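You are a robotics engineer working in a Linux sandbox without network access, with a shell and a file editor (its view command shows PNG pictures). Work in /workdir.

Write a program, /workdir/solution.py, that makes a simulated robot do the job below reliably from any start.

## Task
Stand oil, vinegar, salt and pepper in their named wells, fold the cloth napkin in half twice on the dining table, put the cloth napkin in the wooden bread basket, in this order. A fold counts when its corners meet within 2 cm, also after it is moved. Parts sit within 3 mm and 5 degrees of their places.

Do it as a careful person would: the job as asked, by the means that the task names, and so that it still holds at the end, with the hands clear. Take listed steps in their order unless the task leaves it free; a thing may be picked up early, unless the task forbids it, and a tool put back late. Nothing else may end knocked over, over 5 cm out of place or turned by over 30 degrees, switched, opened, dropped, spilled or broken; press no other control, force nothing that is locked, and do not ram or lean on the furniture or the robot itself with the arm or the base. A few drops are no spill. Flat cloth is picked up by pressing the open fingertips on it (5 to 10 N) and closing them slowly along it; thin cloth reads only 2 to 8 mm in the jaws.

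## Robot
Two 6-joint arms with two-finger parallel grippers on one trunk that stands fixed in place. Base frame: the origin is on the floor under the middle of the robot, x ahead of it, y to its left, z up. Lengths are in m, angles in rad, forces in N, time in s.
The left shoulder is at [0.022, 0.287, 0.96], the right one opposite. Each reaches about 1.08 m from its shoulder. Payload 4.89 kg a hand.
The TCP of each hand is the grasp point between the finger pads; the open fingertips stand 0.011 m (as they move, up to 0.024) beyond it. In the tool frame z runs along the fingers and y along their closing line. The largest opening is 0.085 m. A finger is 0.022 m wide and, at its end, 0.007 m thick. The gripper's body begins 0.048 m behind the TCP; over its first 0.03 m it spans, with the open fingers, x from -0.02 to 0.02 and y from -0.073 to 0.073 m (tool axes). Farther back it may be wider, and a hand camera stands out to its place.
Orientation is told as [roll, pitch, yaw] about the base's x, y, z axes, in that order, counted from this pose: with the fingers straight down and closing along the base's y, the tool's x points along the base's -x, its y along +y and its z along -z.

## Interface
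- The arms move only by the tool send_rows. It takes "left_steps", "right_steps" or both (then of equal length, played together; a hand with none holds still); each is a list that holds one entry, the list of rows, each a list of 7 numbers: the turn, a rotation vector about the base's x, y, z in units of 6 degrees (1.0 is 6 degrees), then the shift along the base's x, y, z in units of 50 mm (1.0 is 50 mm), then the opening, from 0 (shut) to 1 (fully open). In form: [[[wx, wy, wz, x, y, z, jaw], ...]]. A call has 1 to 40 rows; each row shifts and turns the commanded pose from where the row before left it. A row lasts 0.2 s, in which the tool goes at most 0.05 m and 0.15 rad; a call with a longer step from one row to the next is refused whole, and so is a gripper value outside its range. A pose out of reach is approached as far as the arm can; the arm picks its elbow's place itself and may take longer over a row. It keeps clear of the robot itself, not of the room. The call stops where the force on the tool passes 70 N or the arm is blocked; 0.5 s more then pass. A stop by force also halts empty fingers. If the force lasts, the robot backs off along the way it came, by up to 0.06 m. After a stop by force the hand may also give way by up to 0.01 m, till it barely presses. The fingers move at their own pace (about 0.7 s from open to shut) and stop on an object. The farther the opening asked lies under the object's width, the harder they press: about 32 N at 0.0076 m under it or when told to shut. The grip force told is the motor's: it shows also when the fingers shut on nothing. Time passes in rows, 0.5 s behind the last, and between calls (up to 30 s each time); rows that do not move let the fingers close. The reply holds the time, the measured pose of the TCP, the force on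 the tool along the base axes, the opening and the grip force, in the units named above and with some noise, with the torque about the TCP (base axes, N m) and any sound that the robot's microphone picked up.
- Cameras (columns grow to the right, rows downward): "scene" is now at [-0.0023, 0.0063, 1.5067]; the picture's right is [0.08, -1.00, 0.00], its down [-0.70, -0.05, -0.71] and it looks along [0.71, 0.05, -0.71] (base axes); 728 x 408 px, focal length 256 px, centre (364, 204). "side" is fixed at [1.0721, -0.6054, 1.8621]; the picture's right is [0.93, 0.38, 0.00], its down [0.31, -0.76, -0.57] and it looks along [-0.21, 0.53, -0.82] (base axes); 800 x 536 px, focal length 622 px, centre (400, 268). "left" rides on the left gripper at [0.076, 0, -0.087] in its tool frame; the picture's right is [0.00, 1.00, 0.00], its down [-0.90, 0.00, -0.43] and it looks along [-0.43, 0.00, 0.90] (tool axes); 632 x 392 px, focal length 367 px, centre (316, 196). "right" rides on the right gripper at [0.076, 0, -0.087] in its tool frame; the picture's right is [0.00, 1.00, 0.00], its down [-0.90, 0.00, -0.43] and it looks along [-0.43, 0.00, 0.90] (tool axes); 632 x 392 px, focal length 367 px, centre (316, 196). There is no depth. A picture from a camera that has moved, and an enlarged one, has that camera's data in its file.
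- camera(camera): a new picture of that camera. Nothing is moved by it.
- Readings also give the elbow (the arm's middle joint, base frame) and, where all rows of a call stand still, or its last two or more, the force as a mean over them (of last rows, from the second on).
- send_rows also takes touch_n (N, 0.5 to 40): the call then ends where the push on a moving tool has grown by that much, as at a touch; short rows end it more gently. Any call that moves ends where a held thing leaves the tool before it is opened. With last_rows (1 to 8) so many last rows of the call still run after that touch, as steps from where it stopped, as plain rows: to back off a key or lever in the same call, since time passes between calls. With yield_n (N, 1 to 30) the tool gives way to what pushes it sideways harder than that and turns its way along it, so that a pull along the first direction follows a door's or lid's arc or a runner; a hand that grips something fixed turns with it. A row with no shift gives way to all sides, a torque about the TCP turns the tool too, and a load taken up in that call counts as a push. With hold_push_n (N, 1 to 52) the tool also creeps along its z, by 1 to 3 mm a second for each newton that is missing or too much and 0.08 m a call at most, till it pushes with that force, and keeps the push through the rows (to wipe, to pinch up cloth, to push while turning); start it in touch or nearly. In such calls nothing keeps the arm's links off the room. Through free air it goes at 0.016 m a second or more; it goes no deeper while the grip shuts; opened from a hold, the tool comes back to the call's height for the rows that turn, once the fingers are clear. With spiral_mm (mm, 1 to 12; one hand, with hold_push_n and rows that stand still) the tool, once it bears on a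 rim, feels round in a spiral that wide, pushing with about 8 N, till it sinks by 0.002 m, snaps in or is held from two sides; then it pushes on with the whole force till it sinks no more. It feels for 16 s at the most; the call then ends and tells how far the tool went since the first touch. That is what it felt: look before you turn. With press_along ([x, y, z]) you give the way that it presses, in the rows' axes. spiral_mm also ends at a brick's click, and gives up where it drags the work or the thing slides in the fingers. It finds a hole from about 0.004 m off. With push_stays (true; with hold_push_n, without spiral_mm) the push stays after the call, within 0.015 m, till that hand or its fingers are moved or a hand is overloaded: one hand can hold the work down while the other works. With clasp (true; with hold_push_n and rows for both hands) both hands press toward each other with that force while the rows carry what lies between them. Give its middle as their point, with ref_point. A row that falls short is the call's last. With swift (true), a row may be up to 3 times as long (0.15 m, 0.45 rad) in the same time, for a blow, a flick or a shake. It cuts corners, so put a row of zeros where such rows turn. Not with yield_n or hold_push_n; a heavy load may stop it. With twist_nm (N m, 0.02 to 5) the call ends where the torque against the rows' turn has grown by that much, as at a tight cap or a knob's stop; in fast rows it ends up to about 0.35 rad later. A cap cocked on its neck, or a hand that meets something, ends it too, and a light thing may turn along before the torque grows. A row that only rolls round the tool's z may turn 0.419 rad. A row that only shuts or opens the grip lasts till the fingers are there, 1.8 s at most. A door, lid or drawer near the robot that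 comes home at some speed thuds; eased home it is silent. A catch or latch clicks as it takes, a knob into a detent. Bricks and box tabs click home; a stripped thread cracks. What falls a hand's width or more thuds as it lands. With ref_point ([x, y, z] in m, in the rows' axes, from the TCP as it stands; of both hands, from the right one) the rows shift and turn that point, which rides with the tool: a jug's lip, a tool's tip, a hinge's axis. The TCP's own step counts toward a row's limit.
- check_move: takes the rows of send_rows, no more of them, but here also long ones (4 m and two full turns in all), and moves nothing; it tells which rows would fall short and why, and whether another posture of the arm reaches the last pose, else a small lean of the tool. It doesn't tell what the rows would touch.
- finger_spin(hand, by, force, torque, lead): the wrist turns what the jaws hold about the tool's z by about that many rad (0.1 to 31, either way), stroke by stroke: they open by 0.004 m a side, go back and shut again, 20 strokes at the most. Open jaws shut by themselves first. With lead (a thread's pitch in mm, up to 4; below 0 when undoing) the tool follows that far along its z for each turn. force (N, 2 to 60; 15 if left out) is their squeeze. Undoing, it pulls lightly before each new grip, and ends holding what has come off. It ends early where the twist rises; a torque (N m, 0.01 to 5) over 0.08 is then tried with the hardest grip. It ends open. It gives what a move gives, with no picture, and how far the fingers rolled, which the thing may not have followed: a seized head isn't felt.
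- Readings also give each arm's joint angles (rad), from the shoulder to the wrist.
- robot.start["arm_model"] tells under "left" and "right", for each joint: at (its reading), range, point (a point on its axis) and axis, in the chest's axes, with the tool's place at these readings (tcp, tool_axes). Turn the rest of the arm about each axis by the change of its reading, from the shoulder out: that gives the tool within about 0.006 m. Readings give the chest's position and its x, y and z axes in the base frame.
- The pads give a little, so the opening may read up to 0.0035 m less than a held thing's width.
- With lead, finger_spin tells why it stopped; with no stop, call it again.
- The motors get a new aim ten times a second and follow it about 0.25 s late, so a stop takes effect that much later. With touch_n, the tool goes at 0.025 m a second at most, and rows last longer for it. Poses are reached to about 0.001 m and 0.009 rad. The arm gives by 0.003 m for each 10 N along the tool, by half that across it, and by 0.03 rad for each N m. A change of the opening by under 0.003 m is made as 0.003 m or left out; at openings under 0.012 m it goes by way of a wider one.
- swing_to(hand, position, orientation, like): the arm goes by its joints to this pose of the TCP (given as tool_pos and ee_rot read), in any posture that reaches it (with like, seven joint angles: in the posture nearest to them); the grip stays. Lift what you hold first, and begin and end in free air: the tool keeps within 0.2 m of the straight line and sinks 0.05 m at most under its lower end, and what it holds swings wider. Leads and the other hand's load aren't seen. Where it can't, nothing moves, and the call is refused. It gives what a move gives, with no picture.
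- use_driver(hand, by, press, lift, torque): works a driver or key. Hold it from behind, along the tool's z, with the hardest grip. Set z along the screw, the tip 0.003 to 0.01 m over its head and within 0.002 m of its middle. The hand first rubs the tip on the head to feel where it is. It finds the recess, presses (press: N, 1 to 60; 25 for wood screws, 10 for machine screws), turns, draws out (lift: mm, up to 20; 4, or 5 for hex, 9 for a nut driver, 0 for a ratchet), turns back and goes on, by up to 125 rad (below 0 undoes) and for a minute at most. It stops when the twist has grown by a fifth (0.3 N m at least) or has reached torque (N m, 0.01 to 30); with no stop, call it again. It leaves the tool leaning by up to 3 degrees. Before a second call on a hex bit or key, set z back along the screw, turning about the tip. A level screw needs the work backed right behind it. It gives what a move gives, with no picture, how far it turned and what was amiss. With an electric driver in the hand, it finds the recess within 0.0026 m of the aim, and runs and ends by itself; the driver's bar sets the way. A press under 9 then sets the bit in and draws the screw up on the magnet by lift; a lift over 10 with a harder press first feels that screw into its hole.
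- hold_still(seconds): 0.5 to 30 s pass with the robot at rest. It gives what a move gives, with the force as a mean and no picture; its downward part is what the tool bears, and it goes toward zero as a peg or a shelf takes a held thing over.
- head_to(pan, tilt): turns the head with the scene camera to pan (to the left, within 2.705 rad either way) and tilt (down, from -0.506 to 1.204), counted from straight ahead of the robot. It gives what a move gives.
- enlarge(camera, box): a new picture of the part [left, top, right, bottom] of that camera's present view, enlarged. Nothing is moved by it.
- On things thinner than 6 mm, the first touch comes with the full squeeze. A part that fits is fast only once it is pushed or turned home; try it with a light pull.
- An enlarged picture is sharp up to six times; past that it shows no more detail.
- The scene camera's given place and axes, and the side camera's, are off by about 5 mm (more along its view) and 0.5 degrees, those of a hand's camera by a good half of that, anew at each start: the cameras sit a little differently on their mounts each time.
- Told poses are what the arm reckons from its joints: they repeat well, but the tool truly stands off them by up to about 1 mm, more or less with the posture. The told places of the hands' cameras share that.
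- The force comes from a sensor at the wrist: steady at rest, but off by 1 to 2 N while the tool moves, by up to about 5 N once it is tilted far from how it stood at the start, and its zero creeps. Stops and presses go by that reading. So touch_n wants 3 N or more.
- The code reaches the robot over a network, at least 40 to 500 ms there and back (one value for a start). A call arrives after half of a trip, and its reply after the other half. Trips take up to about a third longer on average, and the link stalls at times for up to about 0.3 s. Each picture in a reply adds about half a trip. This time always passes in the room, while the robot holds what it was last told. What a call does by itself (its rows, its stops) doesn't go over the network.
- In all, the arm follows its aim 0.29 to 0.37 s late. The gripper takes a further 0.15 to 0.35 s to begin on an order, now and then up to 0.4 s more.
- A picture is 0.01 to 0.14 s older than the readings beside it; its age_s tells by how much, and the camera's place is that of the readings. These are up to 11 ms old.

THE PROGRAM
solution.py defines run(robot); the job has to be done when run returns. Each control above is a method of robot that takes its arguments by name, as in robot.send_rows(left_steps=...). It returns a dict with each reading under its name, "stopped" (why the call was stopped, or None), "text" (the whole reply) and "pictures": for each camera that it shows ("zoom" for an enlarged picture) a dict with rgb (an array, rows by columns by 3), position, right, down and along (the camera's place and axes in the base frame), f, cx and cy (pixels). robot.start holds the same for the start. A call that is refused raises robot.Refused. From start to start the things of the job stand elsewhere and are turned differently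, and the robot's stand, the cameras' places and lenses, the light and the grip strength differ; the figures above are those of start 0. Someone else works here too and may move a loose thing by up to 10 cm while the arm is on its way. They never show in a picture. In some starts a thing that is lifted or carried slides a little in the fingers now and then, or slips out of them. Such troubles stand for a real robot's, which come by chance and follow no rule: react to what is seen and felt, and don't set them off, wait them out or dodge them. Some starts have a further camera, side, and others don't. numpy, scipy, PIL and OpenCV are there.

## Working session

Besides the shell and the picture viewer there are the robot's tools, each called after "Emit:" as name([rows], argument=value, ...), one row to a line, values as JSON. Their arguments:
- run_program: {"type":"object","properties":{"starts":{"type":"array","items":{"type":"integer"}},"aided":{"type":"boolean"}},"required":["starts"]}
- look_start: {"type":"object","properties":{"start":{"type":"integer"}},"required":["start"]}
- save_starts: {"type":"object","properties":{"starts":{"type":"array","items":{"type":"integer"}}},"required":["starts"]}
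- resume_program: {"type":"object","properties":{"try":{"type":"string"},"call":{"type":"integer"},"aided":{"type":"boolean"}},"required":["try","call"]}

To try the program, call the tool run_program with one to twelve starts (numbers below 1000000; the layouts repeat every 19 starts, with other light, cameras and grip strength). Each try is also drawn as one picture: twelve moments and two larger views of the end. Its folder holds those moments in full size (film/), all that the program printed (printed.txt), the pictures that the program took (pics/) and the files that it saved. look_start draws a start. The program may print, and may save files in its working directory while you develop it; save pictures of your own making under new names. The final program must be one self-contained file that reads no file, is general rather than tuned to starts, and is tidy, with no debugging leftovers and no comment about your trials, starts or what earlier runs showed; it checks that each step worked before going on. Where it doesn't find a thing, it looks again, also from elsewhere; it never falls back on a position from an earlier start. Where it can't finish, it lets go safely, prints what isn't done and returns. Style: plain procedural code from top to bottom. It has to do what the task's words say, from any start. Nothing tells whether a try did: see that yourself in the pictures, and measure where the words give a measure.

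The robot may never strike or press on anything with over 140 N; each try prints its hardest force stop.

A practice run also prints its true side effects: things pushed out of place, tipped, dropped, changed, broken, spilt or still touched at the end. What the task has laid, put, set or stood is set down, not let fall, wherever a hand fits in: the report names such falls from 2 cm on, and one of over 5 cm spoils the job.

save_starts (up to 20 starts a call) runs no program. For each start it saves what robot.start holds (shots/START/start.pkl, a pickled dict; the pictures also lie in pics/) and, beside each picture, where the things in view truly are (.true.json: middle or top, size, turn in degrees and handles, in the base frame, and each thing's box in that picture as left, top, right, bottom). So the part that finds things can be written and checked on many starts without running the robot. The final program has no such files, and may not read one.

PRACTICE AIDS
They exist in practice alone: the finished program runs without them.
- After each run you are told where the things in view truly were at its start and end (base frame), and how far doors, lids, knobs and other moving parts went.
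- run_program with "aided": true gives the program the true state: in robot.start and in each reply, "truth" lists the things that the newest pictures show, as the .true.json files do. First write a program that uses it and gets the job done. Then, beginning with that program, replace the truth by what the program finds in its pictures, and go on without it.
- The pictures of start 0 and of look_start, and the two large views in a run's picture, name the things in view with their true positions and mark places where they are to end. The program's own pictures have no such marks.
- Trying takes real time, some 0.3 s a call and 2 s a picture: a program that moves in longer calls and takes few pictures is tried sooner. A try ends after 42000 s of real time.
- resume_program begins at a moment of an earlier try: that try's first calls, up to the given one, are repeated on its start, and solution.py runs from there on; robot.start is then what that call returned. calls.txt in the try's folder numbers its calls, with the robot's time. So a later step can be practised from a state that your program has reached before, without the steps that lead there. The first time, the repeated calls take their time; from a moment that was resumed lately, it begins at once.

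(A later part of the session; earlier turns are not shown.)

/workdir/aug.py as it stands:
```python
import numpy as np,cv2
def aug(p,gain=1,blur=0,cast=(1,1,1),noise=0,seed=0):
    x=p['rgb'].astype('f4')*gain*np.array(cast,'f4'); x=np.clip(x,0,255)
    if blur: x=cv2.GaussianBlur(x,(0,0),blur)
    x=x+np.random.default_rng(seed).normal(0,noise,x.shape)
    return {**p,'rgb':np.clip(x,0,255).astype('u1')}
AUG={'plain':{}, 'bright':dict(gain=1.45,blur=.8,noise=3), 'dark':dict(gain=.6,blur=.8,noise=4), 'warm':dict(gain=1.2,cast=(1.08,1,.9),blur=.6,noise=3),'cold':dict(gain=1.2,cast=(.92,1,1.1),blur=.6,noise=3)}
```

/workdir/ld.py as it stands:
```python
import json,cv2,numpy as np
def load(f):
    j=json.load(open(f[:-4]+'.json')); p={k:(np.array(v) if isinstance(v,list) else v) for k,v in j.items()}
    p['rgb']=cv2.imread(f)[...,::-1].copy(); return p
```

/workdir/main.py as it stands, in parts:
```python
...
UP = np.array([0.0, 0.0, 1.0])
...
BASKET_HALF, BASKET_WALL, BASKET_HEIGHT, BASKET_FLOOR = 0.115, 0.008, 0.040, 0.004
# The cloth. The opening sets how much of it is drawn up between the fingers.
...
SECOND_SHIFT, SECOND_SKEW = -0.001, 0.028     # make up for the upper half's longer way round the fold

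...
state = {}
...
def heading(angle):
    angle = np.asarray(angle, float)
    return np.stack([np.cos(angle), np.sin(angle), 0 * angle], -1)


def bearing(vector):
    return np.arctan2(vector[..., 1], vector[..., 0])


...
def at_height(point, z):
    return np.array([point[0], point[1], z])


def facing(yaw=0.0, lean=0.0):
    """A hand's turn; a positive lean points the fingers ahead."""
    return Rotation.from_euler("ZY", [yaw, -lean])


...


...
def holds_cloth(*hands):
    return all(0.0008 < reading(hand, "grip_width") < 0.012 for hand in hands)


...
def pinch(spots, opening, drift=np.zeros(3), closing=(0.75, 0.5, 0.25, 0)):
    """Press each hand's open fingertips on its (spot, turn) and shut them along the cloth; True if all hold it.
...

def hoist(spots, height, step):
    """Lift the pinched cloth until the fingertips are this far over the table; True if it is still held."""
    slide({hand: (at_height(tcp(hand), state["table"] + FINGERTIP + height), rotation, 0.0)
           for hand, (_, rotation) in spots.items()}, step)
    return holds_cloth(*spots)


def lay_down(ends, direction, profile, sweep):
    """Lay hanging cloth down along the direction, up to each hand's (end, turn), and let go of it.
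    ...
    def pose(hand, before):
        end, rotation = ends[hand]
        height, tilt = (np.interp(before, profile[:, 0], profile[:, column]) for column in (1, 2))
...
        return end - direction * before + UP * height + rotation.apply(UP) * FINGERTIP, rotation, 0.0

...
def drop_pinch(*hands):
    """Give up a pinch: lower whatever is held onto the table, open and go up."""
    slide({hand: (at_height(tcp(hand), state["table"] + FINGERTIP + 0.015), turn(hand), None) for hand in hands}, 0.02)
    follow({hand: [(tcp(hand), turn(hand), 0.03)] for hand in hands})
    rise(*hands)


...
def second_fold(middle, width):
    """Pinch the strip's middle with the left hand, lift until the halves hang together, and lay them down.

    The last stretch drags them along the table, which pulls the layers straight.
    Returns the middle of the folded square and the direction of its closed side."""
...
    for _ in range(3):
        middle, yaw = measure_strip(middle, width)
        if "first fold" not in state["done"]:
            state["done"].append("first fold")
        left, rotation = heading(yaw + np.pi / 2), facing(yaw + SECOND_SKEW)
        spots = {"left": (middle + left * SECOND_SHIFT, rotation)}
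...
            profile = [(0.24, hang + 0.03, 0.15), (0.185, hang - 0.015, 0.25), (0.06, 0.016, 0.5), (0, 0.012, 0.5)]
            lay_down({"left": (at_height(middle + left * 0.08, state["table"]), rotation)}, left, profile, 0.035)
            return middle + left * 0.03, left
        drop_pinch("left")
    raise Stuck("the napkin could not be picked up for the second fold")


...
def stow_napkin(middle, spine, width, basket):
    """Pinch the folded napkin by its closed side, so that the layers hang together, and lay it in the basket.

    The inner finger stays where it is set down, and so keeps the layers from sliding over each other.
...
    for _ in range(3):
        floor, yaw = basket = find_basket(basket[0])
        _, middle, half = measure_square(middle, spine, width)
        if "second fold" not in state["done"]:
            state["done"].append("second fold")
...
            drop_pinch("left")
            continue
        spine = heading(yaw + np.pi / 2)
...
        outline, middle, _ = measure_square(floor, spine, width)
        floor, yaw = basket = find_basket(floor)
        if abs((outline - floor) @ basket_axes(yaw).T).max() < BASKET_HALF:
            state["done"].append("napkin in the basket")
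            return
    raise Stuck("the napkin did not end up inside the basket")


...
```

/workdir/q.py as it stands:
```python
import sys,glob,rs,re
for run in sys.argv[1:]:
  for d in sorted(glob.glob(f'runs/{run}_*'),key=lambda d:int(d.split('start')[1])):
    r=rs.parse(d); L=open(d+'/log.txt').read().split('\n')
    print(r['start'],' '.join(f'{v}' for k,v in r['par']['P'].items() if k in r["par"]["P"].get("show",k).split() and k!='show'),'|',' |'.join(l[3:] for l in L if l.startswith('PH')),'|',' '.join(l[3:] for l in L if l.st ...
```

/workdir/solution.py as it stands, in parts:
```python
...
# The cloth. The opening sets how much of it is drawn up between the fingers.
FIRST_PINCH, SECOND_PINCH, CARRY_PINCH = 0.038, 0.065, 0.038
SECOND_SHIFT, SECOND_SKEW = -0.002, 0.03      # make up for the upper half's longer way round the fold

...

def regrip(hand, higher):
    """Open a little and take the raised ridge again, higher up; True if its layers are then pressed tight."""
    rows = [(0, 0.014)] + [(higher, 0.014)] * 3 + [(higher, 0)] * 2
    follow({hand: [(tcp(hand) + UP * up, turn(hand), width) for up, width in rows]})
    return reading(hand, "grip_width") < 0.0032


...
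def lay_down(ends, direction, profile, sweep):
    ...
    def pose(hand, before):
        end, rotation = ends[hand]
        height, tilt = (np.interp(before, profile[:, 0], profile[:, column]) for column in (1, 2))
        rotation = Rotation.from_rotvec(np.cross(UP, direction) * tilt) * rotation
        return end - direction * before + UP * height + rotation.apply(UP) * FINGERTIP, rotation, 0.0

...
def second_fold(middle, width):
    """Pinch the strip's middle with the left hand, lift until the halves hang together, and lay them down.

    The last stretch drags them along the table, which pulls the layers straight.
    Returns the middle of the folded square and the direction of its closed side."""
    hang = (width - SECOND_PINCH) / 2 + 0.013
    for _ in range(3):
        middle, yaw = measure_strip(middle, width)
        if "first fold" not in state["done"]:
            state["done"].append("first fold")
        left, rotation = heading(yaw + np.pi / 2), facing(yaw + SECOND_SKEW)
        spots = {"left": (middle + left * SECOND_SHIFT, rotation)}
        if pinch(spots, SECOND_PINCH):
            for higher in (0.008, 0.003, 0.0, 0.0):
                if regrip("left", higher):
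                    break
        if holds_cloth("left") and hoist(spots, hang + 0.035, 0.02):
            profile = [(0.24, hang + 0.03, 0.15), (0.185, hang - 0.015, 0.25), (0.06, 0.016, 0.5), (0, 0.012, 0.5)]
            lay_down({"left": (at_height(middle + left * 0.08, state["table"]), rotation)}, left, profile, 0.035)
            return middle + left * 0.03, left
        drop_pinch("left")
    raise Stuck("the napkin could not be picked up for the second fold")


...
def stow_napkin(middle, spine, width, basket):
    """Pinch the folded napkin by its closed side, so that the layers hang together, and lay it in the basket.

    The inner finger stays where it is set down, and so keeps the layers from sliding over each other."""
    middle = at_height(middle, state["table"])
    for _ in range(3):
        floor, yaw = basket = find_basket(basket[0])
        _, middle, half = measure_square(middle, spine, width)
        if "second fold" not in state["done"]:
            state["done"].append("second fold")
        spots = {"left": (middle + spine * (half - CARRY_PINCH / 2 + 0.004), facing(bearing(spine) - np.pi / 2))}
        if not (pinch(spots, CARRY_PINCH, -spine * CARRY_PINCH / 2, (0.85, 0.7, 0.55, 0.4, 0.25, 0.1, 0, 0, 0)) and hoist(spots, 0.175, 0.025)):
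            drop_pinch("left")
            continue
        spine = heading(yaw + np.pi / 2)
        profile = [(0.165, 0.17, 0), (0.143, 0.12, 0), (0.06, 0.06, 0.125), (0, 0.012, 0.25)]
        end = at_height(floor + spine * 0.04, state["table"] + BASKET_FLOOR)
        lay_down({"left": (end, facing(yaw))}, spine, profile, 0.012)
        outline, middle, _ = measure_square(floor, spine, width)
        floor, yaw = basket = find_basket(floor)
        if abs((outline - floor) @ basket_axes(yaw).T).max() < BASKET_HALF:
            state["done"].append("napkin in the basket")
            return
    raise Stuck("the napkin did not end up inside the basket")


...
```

Emit:
run_program(starts=[692,693,694,695,696,697,698,699,701,702,703,704], aided=true)

```text
start 692: the program ran to its end; ended at 102 s after 40 calls; force stops 0; side effects: none; picture: runs/032_start692/film.png
truly, at the start (base frame, m): oil cruet middle [0.925, -0.285, 0.816], turned 0.0 degrees; vinegar cruet middle [0.85, -0.195, 0.816], turned 0.0 degrees; salt cellar middle [0.925, -0.195, 0.803], turned 0.0 degrees; pepper pot middle [0.85, -0.285, 0.803], turned 0.0 degrees; cloth napkin middle [0.821, 0.051, 0.751], its own corners [[0.686, -0.125, 0.751], [0.985, -0.085, 0.751], [0.952, 0.217, 0.751], [0.651, 0.177, 0.751]], 100% lying open; dining table top [1.0, 0.05, 0.75], turned 0.0 degrees; wooden bread basket top [0.781, 0.388, 0.754], turned -119.0 degrees; cruet stand middle [0.72, -0.24, 0.779], turned -90.0 degrees
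truly, at the end (base frame, m): oil cruet middle [0.925, -0.285, 0.816], turned 0.0 degrees; vinegar cruet middle [0.85, -0.195, 0.816], turned 0.0 degrees; salt cellar middle [0.925, -0.195, 0.803], turned 0.0 degrees; pepper pot middle [0.85, -0.285, 0.803], turned 0.0 degrees; cloth napkin middle [0.78, 0.386, 0.758], its own corners [[0.799, 0.28, 0.755], [0.796, 0.285, 0.76], [0.803, 0.283, 0.755], [0.803, 0.288, 0.756]], 25% lying open; dining table top [1.0, 0.05, 0.75], turned 0.0 degrees; wooden bread basket top [0.781, 0.388, 0.754], turned -119.0 degrees; wooden bread basket middle [0.781, 0.388, 0.77], turned -119.0 degrees; cruet stand middle [0.72, -0.24, 0.779], turned -90.0 degrees; cruet board middle [0.8, -0.24, 0.758], turned -90.0 degrees; blue gym shorts middle [0.82, 0.748, 0.785], its own corners (two of the hem, then the upper outer ends) [[0.851, 0.791, 0.755], [0.753, 0.771, 0.755], [0.754, 0.809, 0.774], [0.83, 0.858, 0.756]], the middle of its top edge [0.734, 0.746, 0.807], 21% lying open; shallow washing basket middle [0.81, 0.74, 0.772], turned 0.0 degrees
truly, parts that move: green mailer right front ear turns from 90 (shut) to 0 (open) degrees: -0 at the start, -0 to -0 on the way, -0 at the end; green mailer front wall turns from 90 (shut) to 0 (open) degrees: 0 at the start, 0 to 0 on the way, 0 at the end; green mailer left front ear turns from 90 (shut) to 0 (open) degrees: -0 at the start, -0 to -0 on the way, -0 at the end; green mailer left inner wall turns from 90 (shut) to 0 (open) degrees: 0 at the start, 0 to 0 on the way, 0 at the end

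start 693: the program ran to its end; ended at 80 s after 40 calls; force stops 0; side effects: none; picture: runs/032_start693/film.png
truly, at the start (base frame, m): oil cruet middle [0.925, -0.285, 0.816], turned 0.0 degrees; vinegar cruet middle [0.85, -0.195, 0.816], turned 0.0 degrees; salt cellar middle [0.925, -0.195, 0.803], turned 0.0 degrees; pepper pot middle [0.85, -0.285, 0.803], turned 0.0 degrees; cloth napkin middle [0.821, 0.051, 0.751], its own corners [[0.686, -0.125, 0.751], [0.985, -0.085, 0.751], [0.952, 0.217, 0.751], [0.651, 0.177, 0.751]], 100% lying open; dining table top [1.0, 0.05, 0.75], turned 0.0 degrees; wooden bread basket top [0.773, 0.377, 0.754], turned -112.0 degrees; cruet stand middle [0.72, -0.24, 0.779], turned -90.0 degrees; wooden bread basket middle [0.773, 0.377, 0.77], turned -112.0 degrees; cruet board middle [0.8, -0.24, 0.758], turned -90.0 degrees
truly, at the end (base frame, m): oil cruet middle [0.925, -0.285, 0.816], turned 0.0 degrees; vinegar cruet middle [0.85, -0.195, 0.816], turned 0.0 degrees; salt cellar middle [0.925, -0.195, 0.803], turned 0.0 degrees; pepper pot middle [0.85, -0.285, 0.803], turned 0.0 degrees; cloth napkin middle [0.765, 0.371, 0.758], its own corners [[0.799, 0.266, 0.755], [0.801, 0.275, 0.76], [0.803, 0.274, 0.755], [0.804, 0.279, 0.756]], 26% lying open; dining table top [1.0, 0.05, 0.75], turned 0.0 degrees; wooden bread basket top [0.773, 0.377, 0.754], turned -112.0 degrees; wooden bread basket middle [0.773, 0.377, 0.77], turned -112.0 degrees; cruet stand middle [0.72, -0.24, 0.779], turned -90.0 degrees; cruet board middle [0.8, -0.24, 0.758], turned -90.0 degrees; blue gym shorts middle [0.82, 0.748, 0.785], its own corners (two of the hem, then the upper outer ends) [[0.851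, 0.791, 0.755], [0.753, 0.771, 0.755], [0.754, 0.809, 0.774], [0.83, 0.858, 0.756]], the middle of its top edge [0.734, 0.746, 0.807], 21% lying open; shallow washing basket middle [0.81, 0.74, 0.772], turned 0.0 degrees
truly, parts that move: green mailer right front ear turns from 90 (shut) to 0 (open) degrees: -0 at the start, -0 to -0 on the way, -0 at the end; green mailer front wall turns from 90 (shut) to 0 (open) degrees: 0 at the start, 0 to 0 on the way, 0 at the end; green mailer left front ear turns from 90 (shut) to 0 (open) degrees: -0 at the start, -0 to -0 on the way, -0 at the end; green mailer left inner wall turns from 90 (shut) to 0 (open) degrees: 0 at the start, 0 to 0 on the way, 0 at the end

start 694: the program ran to its end; ended at 82 s after 41 calls; force stops 0; side effects: none; picture: runs/032_start694/film.png
truly, at the start (base frame, m): oil cruet middle [0.925, -0.285, 0.816], turned 0.0 degrees; vinegar cruet middle [0.85, -0.195, 0.816], turned 0.0 degrees; salt cellar middle [0.925, -0.195, 0.803], turned 0.0 degrees; pepper pot middle [0.85, -0.285, 0.803], turned 0.0 degrees; cloth napkin middle [0.821, 0.051, 0.751], its own corners [[0.686, -0.125, 0.751], [0.985, -0.085, 0.751], [0.952, 0.217, 0.751], [0.651, 0.177, 0.751]], 100% lying open; dining table top [1.0, 0.05, 0.75], turned 0.0 degrees; wooden bread basket top [0.746, 0.381, 0.754], turned -83.0 degrees; cruet stand middle [0.72, -0.24, 0.779], turned -90.0 degrees; cruet board middle [0.8, -0.24, 0.758], turned -90.0 degrees
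truly, at the end (base frame, m): oil cruet middle [0.925, -0.285, 0.816], turned 0.0 degrees; vinegar cruet middle [0.85, -0.195, 0.816], turned 0.0 degrees; salt cellar middle [0.925, -0.195, 0.803], turned 0.0 degrees; pepper pot middle [0.85, -0.285, 0.803], turned 0.0 degrees; cloth napkin middle [0.744, 0.378, 0.758], its own corners [[0.827, 0.306, 0.755], [0.824, 0.311, 0.76], [0.824, 0.314, 0.755], [0.823, 0.318, 0.756]], 25% lying open; dining table top [1.0, 0.05, 0.75], turned 0.0 degrees; wooden bread basket top [0.746, 0.381, 0.754], turned -83.0 degrees; wooden bread basket middle [0.746, 0.381, 0.77], turned -83.0 degrees; cruet stand middle [0.72, -0.24, 0.779], turned -90.0 degrees; cruet board middle [0.8, -0.24, 0.758], turned -90.0 degrees; blue gym shorts middle [0.82, 0.748, 0.785], its own corners (two of the hem, then the upper outer ends) [[0.851, 0.791, 0.755], [0.753, 0.771, 0.755], [0.754, 0.809, 0.774], [0.83, 0.858, 0.756]], the middle of its top edge [0.734, 0.746, 0.807], 21% lying open; shallow washing basket middle [0.81, 0.74, 0.772], turned 0.0 degrees
truly, parts that move: green mailer right front ear turns from 90 (shut) to 0 (open) degrees: -0 at the start, -0 to -0 on the way, -0 at the end; green mailer front wall turns from 90 (shut) to 0 (open) degrees: 0 at the start, 0 to 0 on the way, 0 at the end; green mailer left front ear turns from 90 (shut) to 0 (open) degrees: -0 at the start, -0 to -0 on the way, -0 at the end; green mailer left inner wall turns from 90 (shut) to 0 (open) degrees: 0 at the start, 0 to 0 on the way, 0 at the end

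start 695: the program ran to its end; ended at 87 s after 41 calls; force stops 0; side effects: none; picture: runs/032_start695/film.png
truly, at the start (base frame, m): oil cruet middle [0.925, -0.285, 0.816], turned 0.0 degrees; vinegar cruet middle [0.85, -0.195, 0.816], turned 0.0 degrees; salt cellar middle [0.925, -0.195, 0.803], turned 0.0 degrees; pepper pot middle [0.85, -0.285, 0.803], turned 0.0 degrees; cloth napkin middle [0.821, 0.051, 0.751], its own corners [[0.686, -0.125, 0.751], [0.985, -0.085, 0.751], [0.952, 0.217, 0.751], [0.651, 0.177, 0.751]], 100% lying open; dining table top [1.0, 0.05, 0.75], turned 0.0 degrees; wooden bread basket top [0.82, 0.366, 0.754], turned -85.0 degrees; cruet stand middle [0.72, -0.24, 0.779], turned -90.0 degrees; cruet board middle [0.8, -0.24, 0.758], turned -90.0 degrees; wooden bread basket middle [0.82, 0.366, 0.77], turned -85.0 degrees
truly, at the end (base frame, m): oil cruet middle [0.925, -0.285, 0.816], turned 0.0 degrees; vinegar cruet middle [0.85, -0.195, 0.816], turned 0.0 degrees; salt cellar middle [0.925, -0.195, 0.803], turned 0.0 degrees; pepper pot middle [0.85, -0.285, 0.803], turned 0.0 degrees; cloth napkin middle [0.817, 0.355, 0.758], its own corners [[0.887, 0.27, 0.755], [0.885, 0.278, 0.759], [0.889, 0.282, 0.756], [0.89, 0.287, 0.756]], 25% lying open; dining table top [1.0, 0.05, 0.75], turned 0.0 degrees; wooden bread basket top [0.82, 0.366, 0.754], turned -85.0 degrees; wooden bread basket middle [0.82, 0.366, 0.77], turned -85.0 degrees; cruet stand middle [0.72, -0.24, 0.779], turned -90.0 degrees; cruet board middle [0.8, -0.24, 0.758], turned -90.0 degrees; blue gym shorts middle [0.82, 0.748, 0.785], its own corners (two of the hem, then the upper outer ends) [[0.851, 0.791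, 0.755], [0.753, 0.771, 0.755], [0.754, 0.809, 0.774], [0.83, 0.858, 0.756]], the middle of its top edge [0.734, 0.746, 0.807], 21% lying open; shallow washing basket middle [0.81, 0.74, 0.772], turned 0.0 degrees
truly, parts that move: green mailer right front ear turns from 90 (shut) to 0 (open) degrees: -0 at the start, -0 to -0 on the way, -0 at the end; green mailer front wall turns from 90 (shut) to 0 (open) degrees: 0 at the start, 0 to 0 on the way, 0 at the end; green mailer left front ear turns from 90 (shut) to 0 (open) degrees: -0 at the start, -0 to -0 on the way, -0 at the end

start 696: the program ran to its end; ended at 96 s after 37 calls; force stops 0; side effects: none; picture: runs/032_start696/film.png
truly, at the start (base frame, m): oil cruet middle [0.925, -0.285, 0.816], turned 0.0 degrees; vinegar cruet middle [0.85, -0.195, 0.816], turned 0.0 degrees; salt cellar middle [0.925, -0.195, 0.803], turned 0.0 degrees; pepper pot middle [0.85, -0.285, 0.803], turned 0.0 degrees; cloth napkin middle [0.821, 0.051, 0.751], its own corners [[0.686, -0.125, 0.751], [0.985, -0.085, 0.751], [0.952, 0.217, 0.751], [0.651, 0.177, 0.751]], 100% lying open; dining table top [1.0, 0.05, 0.75], turned 0.0 degrees; wooden bread basket top [0.751, 0.364, 0.754], turned -91.0 degrees; wooden bread basket middle [0.751, 0.364, 0.77], turned -91.0 degrees; cruet stand middle [0.72, -0.24, 0.779], turned -90.0 degrees; cruet board middle [0.8, -0.24, 0.758], turned -90.0 degrees
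truly, at the end (base frame, m): oil cruet middle [0.925, -0.285, 0.816], turned 0.0 degrees; vinegar cruet middle [0.85, -0.195, 0.816], turned 0.0 degrees; salt cellar middle [0.925, -0.195, 0.803], turned 0.0 degrees; pepper pot middle [0.85, -0.285, 0.803], turned 0.0 degrees; cloth napkin middle [0.751, 0.36, 0.758], its own corners [[0.821, 0.275, 0.755], [0.816, 0.279, 0.759], [0.81, 0.277, 0.755], [0.81, 0.281, 0.755]], 25% lying open; dining table top [1.0, 0.05, 0.75], turned 0.0 degrees; wooden bread basket top [0.751, 0.364, 0.754], turned -91.0 degrees; wooden bread basket middle [0.751, 0.364, 0.77], turned -91.0 degrees; cruet stand middle [0.72, -0.24, 0.779], turned -90.0 degrees; cruet board middle [0.8, -0.24, 0.758], turned -90.0 degrees; blue gym shorts middle [0.82, 0.748, 0.785], its own corners (two of the hem, then the upper outer ends) [[0.851, 0.791, 0.755], [0.753, 0.771, 0.755], [0.754, 0.809, 0.774], [0.83, 0.858, 0.756]], the middle of its top edge [0.734, 0.746, 0.807], 21% lying open; shallow washing basket middle [0.81, 0.74, 0.772], turned 0.0 degrees
truly, parts that move: green mailer right front ear turns from 90 (shut) to 0 (open) degrees: -0 at the start, -0 to -0 on the way, -0 at the end; green mailer front wall turns from 90 (shut) to 0 (open) degrees: 0 at the start, 0 to 0 on the way, 0 at the end; green mailer left front ear turns from 90 (shut) to 0 (open) degrees: -0 at the start, -0 to -0 on the way, -0 at the end; green mailer left inner wall turns from 90 (shut) to 0 (open) degrees: 0 at the start, 0 to 0 on the way, 0 at the end

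start 697: the program ran to its end; ended at 89 s after 38 calls; force stops 0; side effects: none; picture: runs/032_start697/film.png
truly, at the start (base frame, m): oil cruet middle [0.925, -0.285, 0.816], turned 0.0 degrees; vinegar cruet middle [0.85, -0.195, 0.816], turned 0.0 degrees; salt cellar middle [0.925, -0.195, 0.803], turned 0.0 degrees; pepper pot middle [0.85, -0.285, 0.803], turned 0.0 degrees; cloth napkin middle [0.821, 0.051, 0.751], its own corners [[0.686, -0.125, 0.751], [0.985, -0.085, 0.751], [0.952, 0.217, 0.751], [0.651, 0.177, 0.751]], 100% lying open; dining table top [1.0, 0.05, 0.75], turned 0.0 degrees; wooden bread basket top [0.745, 0.385, 0.754], turned -87.0 degrees; cruet stand middle [0.72, -0.24, 0.779], turned -90.0 degrees
truly, at the end (base frame, m): oil cruet middle [0.925, -0.285, 0.816], turned 0.0 degrees; vinegar cruet middle [0.85, -0.195, 0.816], turned 0.0 degrees; salt cellar middle [0.925, -0.195, 0.803], turned 0.0 degrees; pepper pot middle [0.85, -0.285, 0.803], turned 0.0 degrees; cloth napkin middle [0.746, 0.377, 0.758], its own corners [[0.823, 0.298, 0.755], [0.818, 0.301, 0.76], [0.818, 0.303, 0.755], [0.813, 0.304, 0.755]], 25% lying open; dining table top [1.0, 0.05, 0.75], turned 0.0 degrees; wooden bread basket top [0.745, 0.385, 0.754], turned -87.0 degrees; wooden bread basket middle [0.745, 0.385, 0.77], turned -87.0 degrees; cruet stand middle [0.72, -0.24, 0.779], turned -90.0 degrees; cruet board middle [0.8, -0.24, 0.758], turned -90.0 degrees; blue gym shorts middle [0.82, 0.748, 0.785], its own corners (two of the hem, then the upper outer ends) [[0.851, 0.791, 0.755], [0.753, 0.771, 0.755], [0.754, 0.809, 0.774], [0.83, 0.858, 0.756]], the middle of its top edge [0.734, 0.746, 0.807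], 21% lying open; shallow washing basket middle [0.81, 0.74, 0.772], turned 0.0 degrees
truly, parts that move: green mailer right front ear turns from 90 (shut) to 0 (open) degrees: -0 at the start, -0 to -0 on the way, -0 at the end; green mailer front wall turns from 90 (shut) to 0 (open) degrees: 0 at the start, 0 to 0 on the way, 0 at the end; green mailer left front ear turns from 90 (shut) to 0 (open) degrees: -0 at the start, -0 to -0 on the way, -0 at the end; green mailer left inner wall turns from 90 (shut) to 0 (open) degrees: 0 at the start, 0 to 0 on the way, 0 at the end

start 698: the program ran to its end; ended at 78 s after 40 calls; force stops 0; side effects: none; picture: runs/032_start698/film.png
truly, at the start (base frame, m): oil cruet middle [0.925, -0.285, 0.816], turned 0.0 degrees; vinegar cruet middle [0.85, -0.195, 0.816], turned 0.0 degrees; salt cellar middle [0.925, -0.195, 0.803], turned 0.0 degrees; pepper pot middle [0.85, -0.285, 0.803], turned 0.0 degrees; cloth napkin middle [0.821, 0.051, 0.751], its own corners [[0.686, -0.125, 0.751], [0.985, -0.085, 0.751], [0.952, 0.217, 0.751], [0.651, 0.177, 0.751]], 100% lying open; dining table top [1.0, 0.05, 0.75], turned 0.0 degrees; wooden bread basket top [0.768, 0.347, 0.754], turned -93.0 degrees; cruet stand middle [0.72, -0.24, 0.779], turned -90.0 degrees; cruet board middle [0.8, -0.24, 0.758], turned -90.0 degrees; wooden bread basket middle [0.768, 0.347, 0.77], turned -93.0 degrees
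truly, at the end (base frame, m): oil cruet middle [0.925, -0.285, 0.816], turned 0.0 degrees; vinegar cruet middle [0.85, -0.195, 0.816], turned 0.0 degrees; salt cellar middle [0.925, -0.195, 0.803], turned 0.0 degrees; pepper pot middle [0.85, -0.285, 0.803], turned 0.0 degrees; cloth napkin middle [0.769, 0.343, 0.757], its own corners [[0.842, 0.259, 0.755], [0.84, 0.263, 0.76], [0.831, 0.263, 0.755], [0.831, 0.267, 0.756]], 25% lying open; dining table top [1.0, 0.05, 0.75], turned 0.0 degrees; wooden bread basket top [0.768, 0.347, 0.754], turned -93.0 degrees; wooden bread basket middle [0.768, 0.347, 0.77], turned -93.0 degrees; cruet stand middle [0.72, -0.24, 0.779], turned -90.0 degrees; cruet board middle [0.8, -0.24, 0.758], turned -90.0 degrees; blue gym shorts middle [0.82, 0.748, 0.785], its own corners (two of the hem, then the upper outer ends) [[0.851, 0.791, 0.755], [0.753, 0.771, 0.755], [0.754, 0.809, 0.774], [0.83, 0.858, 0.756]], the middle of its top edge [0.734, 0.746, 0.807], 21% lying open; shallow washing basket middle [0.81, 0.74, 0.772], turned 0.0 degrees
truly, parts that move: green mailer right front ear turns from 90 (shut) to 0 (open) degrees: -0 at the start, -0 to -0 on the way, -0 at the end; green mailer front wall turns from 90 (shut) to 0 (open) degrees: 0 at the start, 0 to 0 on the way, 0 at the end; green mailer left front ear turns from 90 (shut) to 0 (open) degrees: -0 at the start, -0 to -0 on the way, -0 at the end

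start 699: the program ran to its end; ended at 88 s after 40 calls; force stops 0; side effects: none; picture: runs/032_start699/film.png
truly, at the start (base frame, m): oil cruet middle [0.925, -0.285, 0.816], turned 0.0 degrees; vinegar cruet middle [0.85, -0.195, 0.816], turned 0.0 degrees; salt cellar middle [0.925, -0.195, 0.803], turned 0.0 degrees; pepper pot middle [0.85, -0.285, 0.803], turned 0.0 degrees; cloth napkin middle [0.821, 0.051, 0.751], its own corners [[0.686, -0.125, 0.751], [0.985, -0.085, 0.751], [0.952, 0.217, 0.751], [0.651, 0.177, 0.751]], 100% lying open; dining table top [1.0, 0.05, 0.75], turned 0.0 degrees; wooden bread basket top [0.797, 0.402, 0.754], turned -113.0 degrees; cruet stand middle [0.72, -0.24, 0.779], turned -90.0 degrees; wooden bread basket middle [0.797, 0.402, 0.77], turned -113.0 degrees; cruet board middle [0.8, -0.24, 0.758], turned -90.0 degrees
truly, at the end (base frame, m): oil cruet middle [0.925, -0.285, 0.816], turned 0.0 degrees; vinegar cruet middle [0.85, -0.195, 0.816], turned 0.0 degrees; salt cellar middle [0.925, -0.195, 0.803], turned 0.0 degrees; pepper pot middle [0.85, -0.285, 0.803], turned 0.0 degrees; cloth napkin middle [0.795, 0.391, 0.758], its own corners [[0.833, 0.286, 0.755], [0.832, 0.292, 0.76], [0.831, 0.295, 0.755], [0.836, 0.301, 0.756]], 25% lying open; dining table top [1.0, 0.05, 0.75], turned 0.0 degrees; wooden bread basket top [0.797, 0.402, 0.754], turned -113.0 degrees; wooden bread basket middle [0.797, 0.402, 0.77], turned -113.0 degrees; cruet stand middle [0.72, -0.24, 0.779], turned -90.0 degrees; cruet board middle [0.8, -0.24, 0.758], turned -90.0 degrees; blue gym shorts middle [0.82, 0.748, 0.785], its own corners (two of the hem, then the upper outer ends) [[0.851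, 0.791, 0.755], [0.753, 0.771, 0.755], [0.754, 0.809, 0.774], [0.83, 0.858, 0.756]], the middle of its top edge [0.734, 0.746, 0.807], 21% lying open; shallow washing basket middle [0.81, 0.74, 0.772], turned 0.0 degrees
truly, parts that move: green mailer right front ear turns from 90 (shut) to 0 (open) degrees: -0 at the start, -0 to -0 on the way, -0 at the end; green mailer front wall turns from 90 (shut) to 0 (open) degrees: 0 at the start, 0 to 0 on the way, 0 at the end; green mailer left front ear turns from 90 (shut) to 0 (open) degrees: -0 at the start, -0 to -0 on the way, -0 at the end

start 701: the program ran to its end; ended at 90 s after 40 calls; force stops 0; side effects: none; picture: runs/032_start701/film.png
truly, at the start (base frame, m): oil cruet middle [0.925, -0.285, 0.816], turned 0.0 degrees; vinegar cruet middle [0.85, -0.195, 0.816], turned 0.0 degrees; salt cellar middle [0.925, -0.195, 0.803], turned 0.0 degrees; pepper pot middle [0.85, -0.285, 0.803], turned 0.0 degrees; cloth napkin middle [0.821, 0.051, 0.751], its own corners [[0.686, -0.125, 0.751], [0.985, -0.085, 0.751], [0.952, 0.217, 0.751], [0.651, 0.177, 0.751]], 100% lying open; dining table top [1.0, 0.05, 0.75], turned 0.0 degrees; wooden bread basket top [0.799, 0.374, 0.754], turned -114.0 degrees; cruet stand middle [0.72, -0.24, 0.779], turned -90.0 degrees; cruet board middle [0.8, -0.24, 0.758], turned -90.0 degrees
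truly, at the end (base frame, m): oil cruet middle [0.925, -0.285, 0.816], turned 0.0 degrees; vinegar cruet middle [0.85, -0.195, 0.816], turned 0.0 degrees; salt cellar middle [0.925, -0.195, 0.803], turned 0.0 degrees; pepper pot middle [0.85, -0.285, 0.803], turned 0.0 degrees; cloth napkin middle [0.79, 0.366, 0.758], its own corners [[0.819, 0.262, 0.756], [0.817, 0.269, 0.76], [0.819, 0.263, 0.755], [0.82, 0.271, 0.756]], 26% lying open; dining table top [1.0, 0.05, 0.75], turned 0.0 degrees; wooden bread basket top [0.799, 0.374, 0.754], turned -114.0 degrees; wooden bread basket middle [0.799, 0.374, 0.77], turned -114.0 degrees; cruet stand middle [0.72, -0.24, 0.779], turned -90.0 degrees; cruet board middle [0.8, -0.24, 0.758], turned -90.0 degrees; blue gym shorts middle [0.82, 0.748, 0.785], its own corners (two of the hem, then the upper outer ends) [[0.851, 0.791, 0.755], [0.753, 0.771, 0.755], [0.754, 0.809, 0.774], [0.83, 0.858, 0.756]], the middle of its top edge [0.734, 0.746, 0.807], 21% lying open; shallow washing basket middle [0.81, 0.74, 0.772], turned 0.0 degrees
truly, parts that move: green mailer right front ear turns from 90 (shut) to 0 (open) degrees: -0 at the start, -0 to -0 on the way, -0 at the end; green mailer front wall turns from 90 (shut) to 0 (open) degrees: 0 at the start, 0 to 0 on the way, 0 at the end; green mailer left front ear turns from 90 (shut) to 0 (open) degrees: -0 at the start, -0 to -0 on the way, -0 at the end

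start 702: the program ran to its end; ended at 99 s after 43 calls; force stops 0; side effects: none; picture: runs/032_start702/film.png
truly, at the start (base frame, m): oil cruet middle [0.925, -0.285, 0.816], turned 0.0 degrees; vinegar cruet middle [0.85, -0.195, 0.816], turned 0.0 degrees; salt cellar middle [0.925, -0.195, 0.803], turned 0.0 degrees; pepper pot middle [0.85, -0.285, 0.803], turned 0.0 degrees; cloth napkin middle [0.821, 0.051, 0.751], its own corners [[0.686, -0.125, 0.751], [0.985, -0.085, 0.751], [0.952, 0.217, 0.751], [0.651, 0.177, 0.751]], 100% lying open; dining table top [1.0, 0.05, 0.75], turned 0.0 degrees; wooden bread basket top [0.755, 0.343, 0.754], turned -97.0 degrees; cruet stand middle [0.72, -0.24, 0.779], turned -90.0 degrees; cruet board middle [0.8, -0.24, 0.758], turned -90.0 degrees; wooden bread basket middle [0.755, 0.343, 0.77], turned -97.0 degrees
truly, at the end (base frame, m): oil cruet middle [0.925, -0.285, 0.816], turned 0.0 degrees; vinegar cruet middle [0.85, -0.195, 0.816], turned 0.0 degrees; salt cellar middle [0.925, -0.195, 0.803], turned 0.0 degrees; pepper pot middle [0.85, -0.285, 0.803], turned 0.0 degrees; cloth napkin middle [0.754, 0.337, 0.758], its own corners [[0.819, 0.249, 0.756], [0.817, 0.255, 0.759], [0.817, 0.255, 0.755], [0.815, 0.257, 0.756]], 25% lying open; dining table top [1.0, 0.05, 0.75], turned 0.0 degrees; wooden bread basket top [0.755, 0.343, 0.754], turned -97.0 degrees; wooden bread basket middle [0.755, 0.343, 0.77], turned -97.0 degrees; cruet stand middle [0.72, -0.24, 0.779], turned -90.0 degrees; cruet board middle [0.8, -0.24, 0.758], turned -90.0 degrees; blue gym shorts middle [0.82, 0.748, 0.785], its own corners (two of the hem, then the upper outer ends) [[0.851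, 0.791, 0.755], [0.753, 0.771, 0.755], [0.754, 0.809, 0.774], [0.83, 0.858, 0.756]], the middle of its top edge [0.734, 0.746, 0.807], 21% lying open; shallow washing basket middle [0.81, 0.74, 0.772], turned 0.0 degrees
truly, parts that move: green mailer right front ear turns from 90 (shut) to 0 (open) degrees: -0 at the start, -0 to -0 on the way, -0 at the end; green mailer front wall turns from 90 (shut) to 0 (open) degrees: 0 at the start, 0 to 0 on the way, 0 at the end; green mailer left front ear turns from 90 (shut) to 0 (open) degrees: -0 at the start, -0 to -0 on the way, -0 at the end

start 703: the program ran to its end; ended at 85 s after 39 calls; force stops 0; side effects: none; picture: runs/032_start703/film.png
truly, at the start (base frame, m): oil cruet middle [0.925, -0.285, 0.816], turned 0.0 degrees; vinegar cruet middle [0.85, -0.195, 0.816], turned 0.0 degrees; salt cellar middle [0.925, -0.195, 0.803], turned 0.0 degrees; pepper pot middle [0.85, -0.285, 0.803], turned 0.0 degrees; cloth napkin middle [0.821, 0.051, 0.751], its own corners [[0.686, -0.125, 0.751], [0.985, -0.085, 0.751], [0.952, 0.217, 0.751], [0.651, 0.177, 0.751]], 100% lying open; dining table top [1.0, 0.05, 0.75], turned 0.0 degrees; wooden bread basket top [0.824, 0.378, 0.754], turned -54.0 degrees; cruet stand middle [0.72, -0.24, 0.779], turned -90.0 degrees; cruet board middle [0.8, -0.24, 0.758], turned -90.0 degrees; wooden bread basket middle [0.824, 0.378, 0.77], turned -54.0 degrees
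truly, at the end (base frame, m): oil cruet middle [0.925, -0.285, 0.816], turned 0.0 degrees; vinegar cruet middle [0.85, -0.195, 0.816], turned 0.0 degrees; salt cellar middle [0.925, -0.195, 0.803], turned 0.0 degrees; pepper pot middle [0.85, -0.285, 0.803], turned 0.0 degrees; cloth napkin middle [0.83, 0.371, 0.757], its own corners [[0.937, 0.358, 0.756], [0.931, 0.362, 0.761], [0.936, 0.357, 0.755], [0.932, 0.358, 0.756]], 26% lying open; dining table top [1.0, 0.05, 0.75], turned 0.0 degrees; wooden bread basket top [0.824, 0.378, 0.754], turned -54.0 degrees; wooden bread basket middle [0.824, 0.378, 0.77], turned -54.0 degrees; cruet stand middle [0.72, -0.24, 0.779], turned -90.0 degrees; cruet board middle [0.8, -0.24, 0.758], turned -90.0 degrees; blue gym shorts middle [0.82, 0.748, 0.785], its own corners (two of the hem, then the upper outer ends) [[0.851, 0.791, 0.755], [0.753, 0.771, 0.755], [0.754, 0.809, 0.774], [0.83, 0.858, 0.756]], the middle of its top edge [0.734, 0.746, 0.807], 21% lying open; shallow washing basket middle [0.81, 0.74, 0.772], turned 0.0 degrees
truly, parts that move: green mailer right front ear turns from 90 (shut) to 0 (open) degrees: -0 at the start, -0 to -0 on the way, -0 at the end; green mailer front wall turns from 90 (shut) to 0 (open) degrees: 0 at the start, 0 to 0 on the way, 0 at the end; green mailer left front ear turns from 90 (shut) to 0 (open) degrees: -0 at the start, -0 to -0 on the way, -0 at the end

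start 704: the program ran to its end; ended at 98 s after 41 calls; force stops 0; side effects: none; picture: runs/032_start704/film.png
truly, at the start (base frame, m): oil cruet middle [0.925, -0.285, 0.816], turned 0.0 degrees; vinegar cruet middle [0.85, -0.195, 0.816], turned 0.0 degrees; salt cellar middle [0.925, -0.195, 0.803], turned 0.0 degrees; pepper pot middle [0.85, -0.285, 0.803], turned 0.0 degrees; cloth napkin middle [0.821, 0.051, 0.751], its own corners [[0.686, -0.125, 0.751], [0.985, -0.085, 0.751], [0.952, 0.217, 0.751], [0.651, 0.177, 0.751]], 100% lying open; dining table top [1.0, 0.05, 0.75], turned 0.0 degrees; wooden bread basket top [0.828, 0.387, 0.754], turned -104.0 degrees; cruet stand middle [0.72, -0.24, 0.779], turned -90.0 degrees; cruet board middle [0.8, -0.24, 0.758], turned -90.0 degrees
truly, at the end (base frame, m): oil cruet middle [0.925, -0.285, 0.816], turned 0.0 degrees; vinegar cruet middle [0.85, -0.195, 0.816], turned 0.0 degrees; salt cellar middle [0.925, -0.195, 0.803], turned 0.0 degrees; pepper pot middle [0.85, -0.285, 0.803], turned 0.0 degrees; cloth napkin middle [0.826, 0.383, 0.759], its own corners [[0.876, 0.285, 0.755], [0.875, 0.291, 0.759], [0.87, 0.295, 0.755], [0.878, 0.3, 0.754]], 24% lying open; dining table top [1.0, 0.05, 0.75], turned 0.0 degrees; wooden bread basket top [0.828, 0.387, 0.754], turned -104.0 degrees; wooden bread basket middle [0.828, 0.387, 0.77], turned -104.0 degrees; cruet stand middle [0.72, -0.24, 0.779], turned -90.0 degrees; cruet board middle [0.8, -0.24, 0.758], turned -90.0 degrees; blue gym shorts middle [0.82, 0.748, 0.785], its own corners (two of the hem, then the upper outer ends) [[0.851, 0.791, 0.755], [0.753, 0.771, 0.755], [0.754, 0.809, 0.774], [0.83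, 0.858, 0.756]], the middle of its top edge [0.734, 0.746, 0.807], 21% lying open; shallow washing basket middle [0.81, 0.74, 0.772], turned 0.0 degrees
truly, parts that move: green mailer right front ear turns from 90 (shut) to 0 (open) degrees: -0 at the start, -0 to -0 on the way, -0 at the end; green mailer front wall turns from 90 (shut) to 0 (open) degrees: 0 at the start, 0 to 0 on the way, 0 at the end; green mailer left front ear turns from 90 (shut) to 0 (open) degrees: -0 at the start, -0 to -0 on the way, -0 at the end; green mailer left inner wall turns from 90 (shut) to 0 (open) degrees: 0 at the start, 0 to 0 on the way, 0 at the end
```

```bash
cd /workdir; python3 q.py 032
```

```text
692 0.038 -0.001 | 2 4,-6 1,4 5,3 ^15 M10 |h 7,4,-5 5,22,1 6,28,-5 |3 5,-3 5,6 7,2 ^31 M9 | 2.0! 2.0! 6.9>2.8! 7.1>3.2 
693 0.046 -0.001 | 2 2,-5 -2,5 2,5 ^16 M12 |h 6,6,-9 5,11,4 4,18,-3 |3 2,-9 1,5 2,0 ^29 M14 | 2.1 1.8 4.6>2.4 4.6>3.2 
694 0.038 0.001 | 2 2,-5 -2,5 1,5 ^18 M12 |h 4,21,-8 4,23,5 -1,22,-4 |3 2,-5 0,7 0,3 ^27 M13 | 2.0! 2.0! 2.4 7.2>5.2'' 
695 0.046 0.001 | 2 2,-5 -5,5 0,5 ^18 M12 |h 11,17,-7 3,34,3 0,41,-2 |3 1,-8 6,9 4,4 ^28 M17 | 2.0! 2.0! 2.7 6.6>5.1'' 
696 0.038 -0.001 | 2 4,-4 -7,3 -4,2 ^20 M13 |h 6,9,-5 -6,11,-1 -4,11,-6 |3 5,-4 -6,2 -6,-2 ^32 M13 | 1.9! 1.9! 2.5 2.8 
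697 0.046 -0.001 | 2 4,-4 -7,3 -3,3 ^15 M13 |h 10,12,-4 1,12,2 1,13,-2 |3 5,-3 -5,3 0,2 ^29 M12 | 1.9 1.6 3.2! 2.9 
698 0.038 0.001 | 2 2,-5 -10,2 -7,2 ^16 M14 |h 1,14,-5 -7,10,2 -12,10,-6 |3 2,-4 -9,4 -9,0 ^27 M14 | 2.1! 2.1! 2.3 6.3>3.2' 
699 0.046 0.001 | 2 4,-6 1,10 5,12 ^15 M18 |h 4,9,-8 2,11,7 -6,15,-4 |3 3,-5 0,10 -2,2 ^27 M15 | 2.0! 2.0! 2.7! 5.9>3.5'' 
701 0.038 -0.001 | 2 8,-3 6,7 10,6 ^17 M12 |h 6,7,-8 4,9,-2 14,20,-9 |3 5,-6 2,3 4,-5 ^28 M9 | 2.1 1.6 6.4>2.3 5.3>2.3 
702 0.046 -0.001 | 2 4,-4 -3,4 3,6 ^18 M11 |h 3,5,-8 -3,8,-3 -2,8,-6 |3 3,-6 -2,2 0,0 ^29 M9 | 2.0! 2.0! 6.4>2.4' 7.6>5.2'' 
703 0.038 0.001 | 2 2,-5 4,9 9,13 ^19 M19 |h 7,20,-8 3,32,-3 8,35,-7 |3 3,-7 -2,-4 1,-7 ^28 M9 | 2.0! 2.0! 6.5>3.2 4.3>3.2 
704 0.046 0.001 | 2 2,-5 -8,3 -4,2 ^17 M13 |h 5,18,-8 -4,31,1 -8,34,-6 |3 2,-6 1,9 -6,3 ^27 M15 | 2.0! 2.0 2.7! 6.8>4.0'' 
```

```bash
cd /workdir && python3 - <<'E'
s=open('main.py').read()
def rep(a,b):
    global s
    assert s.count(a)==1,(s.count(a),a)
    s=s.replace(a,b)
rep("FIRST_PINCH, SECOND_PINCH, CARRY_PINCH = 0.038, 0.065, 0.038","FIRST_PINCH, SECOND_PINCH, CARRY_PINCH = 0.038, 0.065, 0.042")
rep("SECOND_SHIFT, SECOND_SKEW = -0.002, 0.03      #","SECOND_SHIFT, SECOND_SKEW = -0.001, 0.028     #")
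i=s.index("def regrip("); j=s.index("def hoist(")
s=s[:i]+s[j:]
rep('''        if pinch(spots, SECOND_PINCH):
            for higher in (0.008, 0.003, 0.0, 0.0):
                if regrip("left", higher):
                    break
        if holds_cloth("left") and hoist(spots, hang + 0.035, 0.02):
''','''        if pinch(spots, SECOND_PINCH) and hoist(spots, hang + 0.035, 0.02):
''')
rep("hang = (width - SECOND_PINCH) / 2 + 0.013","hang = (width - SECOND_PINCH) / 2 + 0.005")
rep('''def facing(yaw=0.0, lean=0.0):
    """A hand's turn; a positive lean points the fingers ahead."""
    return Rotation.from_euler("ZY", [yaw, -lean])
''','''def facing(yaw=0.0, lean=0.0):
    """A hand's turn; a positive lean points the fingers ahead."""
    return Rotation.from_euler("ZY", [yaw, -lean])


def tilted(rotation, direction, tilt):
    """A hand's turn with the wrist tipped toward a level direction."""
    return Rotation.from_rotvec(np.cross(UP, direction) * tilt) * rotation
''')
rep("rotation = Rotation.from_rotvec(np.cross(UP, direction) * tilt) * rotation\n        return end","rotation = tilted(rotation, direction, tilt)\n        return end")
rep('''    The inner finger stays where it is set down, and so keeps the layers from sliding over each other."""
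    middle = at_height(middle, state["table"])
''','''    The inner finger stays where it is set down, and so keeps the layers from sliding over each other.
    The hand is tilted until the outer finger runs on the table, so that no layer slips under it."""
    middle, hang = at_height(middle, state["table"]), width / 2 - CARRY_PINCH + 0.003
    closing = (0.85, 0.7, 0.55, 0.4, 0.25, 0.1, 0, 0, 0)
''')
rep('''        spots = {"left": (middle + spine * (half - CARRY_PINCH / 2 + 0.004), facing(bearing(spine) - np.pi / 2))}
        if not (pinch(spots, CARRY_PINCH, -spine * CARRY_PINCH / 2, (0.85, 0.7, 0.55, 0.4, 0.25, 0.1, 0, 0, 0)) and hoist(spots, 0.175, 0.025)):
            drop_pinch("left")
            continue
        spine = heading(yaw + np.pi / 2)
        profile = [(0.165, 0.17, 0), (0.143, 0.12, 0), (0.06, 0.06, 0.125), (0, 0.012, 0.25)]
        end = at_height(floor + spine * 0.04, state["table"] + BASKET_FLOOR)
        lay_down({"left": (end, facing(yaw))}, spine, profile, 0.012)
''','''        spot, upright = middle + spine * (half - CARRY_PINCH / 2 + 0.007), facing(bearing(spine) - np.pi / 2)
        if not (pinch({"left": (spot, tilted(upright, spine, 0.12))}, CARRY_PINCH, -spine * CARRY_PINCH / 2, closing)
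                and hoist({"left": (spot, upright)}, hang + 0.06, 0.025)):
            drop_pinch("left")
            continue
        spine = heading(yaw + np.pi / 2)
        end = at_height(floor + spine * (hang - width / 4), state["table"] + BASKET_FLOOR)
        profile = [(hang + 0.049, hang + 0.054, 0), (hang + 0.027, hang + 0.004, 0), (hang / 2, hang / 2, 0.125)]
        lay_down({"left": (end, facing(yaw))}, spine, profile + [(0, 0.012, 0.25)], 0.015)
''')
open('main.py','w').write(s)
E
cat t_l.py; ls runs/018_start512/pics | tail -30 | tr '\n' ' '; echo; tail -22 runs/018_start512/log.txt | cut -c1-220
```

```text
import glob,time
from main import *
from ld import load
from aug import *
np.set_printoptions(precision=3,suppress=True,linewidth=200)
ims=[]
for d,n,true,k in (('018_start512','salt',(.893,-.29),6),('018_start515','salt',(.83,-.167),6),('012_start2','pepper',(.938,-.305),5)):
    for f in sorted(glob.glob(f'runs/{d}/pics/*right.png'))[-k:]:
        p=load(f); v=view_of(p,np.zeros(6),.085)
        print(f[9:],end=' '); t=time.time()
        r=see_lying(v,n,np.array([.87,-.24,.786]),.2)
        if r is None: print(); continue
        print(r[0][:2]-true,round(np.degrees(r[1])),'others:',end=' ')
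        for o in BOTTLE_HEIGHT:
            if o!=n: see_lying(v,o,np.array([.87,-.24,.786]),.2)
        print('%.1fs'%(time.time()-t))
        P=grid(r[0],.06,.0005,r[1])[::-1,::-1]; rgb=colours(v,P); im=np.nan_to_num(rgb).astype('u1').copy()
        e=int(BOTTLE_HEIGHT[n]*1000); cv2.rectangle(im,(80,120-e),(160,120+e),(255,0,0),1)
        m=np.dstack([tinted(rgb,n)*255]+[((abs(chroma(rgb))<.22)&(rgb.min(-1)>90))*160]*2).astype('u1')
        ims.append(np.vstack([im,m]))
ims+=[0*ims[0]]*(-len(ims)%8)
cv2.imwrite('my/a.png',np.vstack([np.hstack(ims[i:i+8]) for i in range(0,len(ims),8)])[...,::-1])
088_right.json 088_right.png 090_right.json 090_right.png 092_right.json 092_right.png 106_right.json 106_right.png 108_right.json 108_right.png 111_right.json 111_right.png 113_right.json 113_right.png 116_right.json 116_right.png 118_right.json 118_right.png 123_right.json 123_right.png 125_right.json 125_right.png 127_right.json 127_right.png 129_right.json 129_right.png 132_right.json 132_right.png 134_right.json 134_right.png 
 105.0 #79 w369  carry_bottle  -> True
 111.1 #83    stopped: stopped in row 8 (right hand): the force on the tool changed by as much as was asked; the commanded pose now l [('right', [0.7624, -0.2753, 0.8391], [-0.1, -0.1, 0.8])]
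 111.1 #83 w399   lower_bottle  -> None
 111.1 #83 w399  seat_bottle  -> True
 116.2 #87 w419  not_in_their_wells  -> ()
 116.2 #87 w419 stand_bottle vinegar -> True
   TRUE vinegar {'centre': [0.762, -0.276, 0.824], 'size': [0.04, 0.04, 0.1], 'yaw': 0.0, 'tilt': 0, 'foot_top_z': [0.774, 0.874]}
 117.9 #89 w424 find_well salt -> [0.6922,-0.2034,0.7921]
 119.9 #91 w432 find_bottles  -> None
 119.9 #91 w433  plan_carry  -> (0.0000, 0.0000, [[0.9249,-0.1941,0.8501],[0.8519,-0.1169,0.8501],[0.7472,-0.1211,0.8501],[0.6922,-0.2034,0.8501]])
 127.7 #95 w457  measure_bottle salt -> [0.9255,-0.1942,0.839]
   TRUE salt {'centre': [0.925, -0.195, 0.803], 'size': [0.04, 0.04, 0.075], 'yaw': 0.0, 'tilt': 0, 'foot_top_z': [0.766, 0.841]}
 127.7 #95 w457  plan_carry  -> (0.0000, 0.0000, [[0.9255,-0.1942,0.8501],[0.8523,-0.117,0.8501],[0.7474,-0.1212,0.8501],[0.6922,-0.2034,0.8501]])
    MOVED salt [ 0.925  -0.1943  0.8694] [ 0.9255 -0.1942  0.839 ] ([0.893, -0.29, 0.786], 90)
 130.6 #97 w466  grip_bottle salt -> None
 130.6 #97 w466  carry_bottle  -> False
 133.5 #99 w475 stand_bottle salt -> False
   TRUE salt {'centre': [0.893, -0.29, 0.786], 'size': [0.04, 0.04, 0.075], 'yaw': -20.0, 'tilt': 90, 'foot_top_z': [0.761, 0.811]}
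 135.5 #101 w482 find_well salt -> [0.692,-0.2033,0.7921]
PRINT Stopped: the salt was not found standing.
PRINT Not done: salt, pepper, first fold, second fold, napkin in the basket
END wall 523 cpu 7
```

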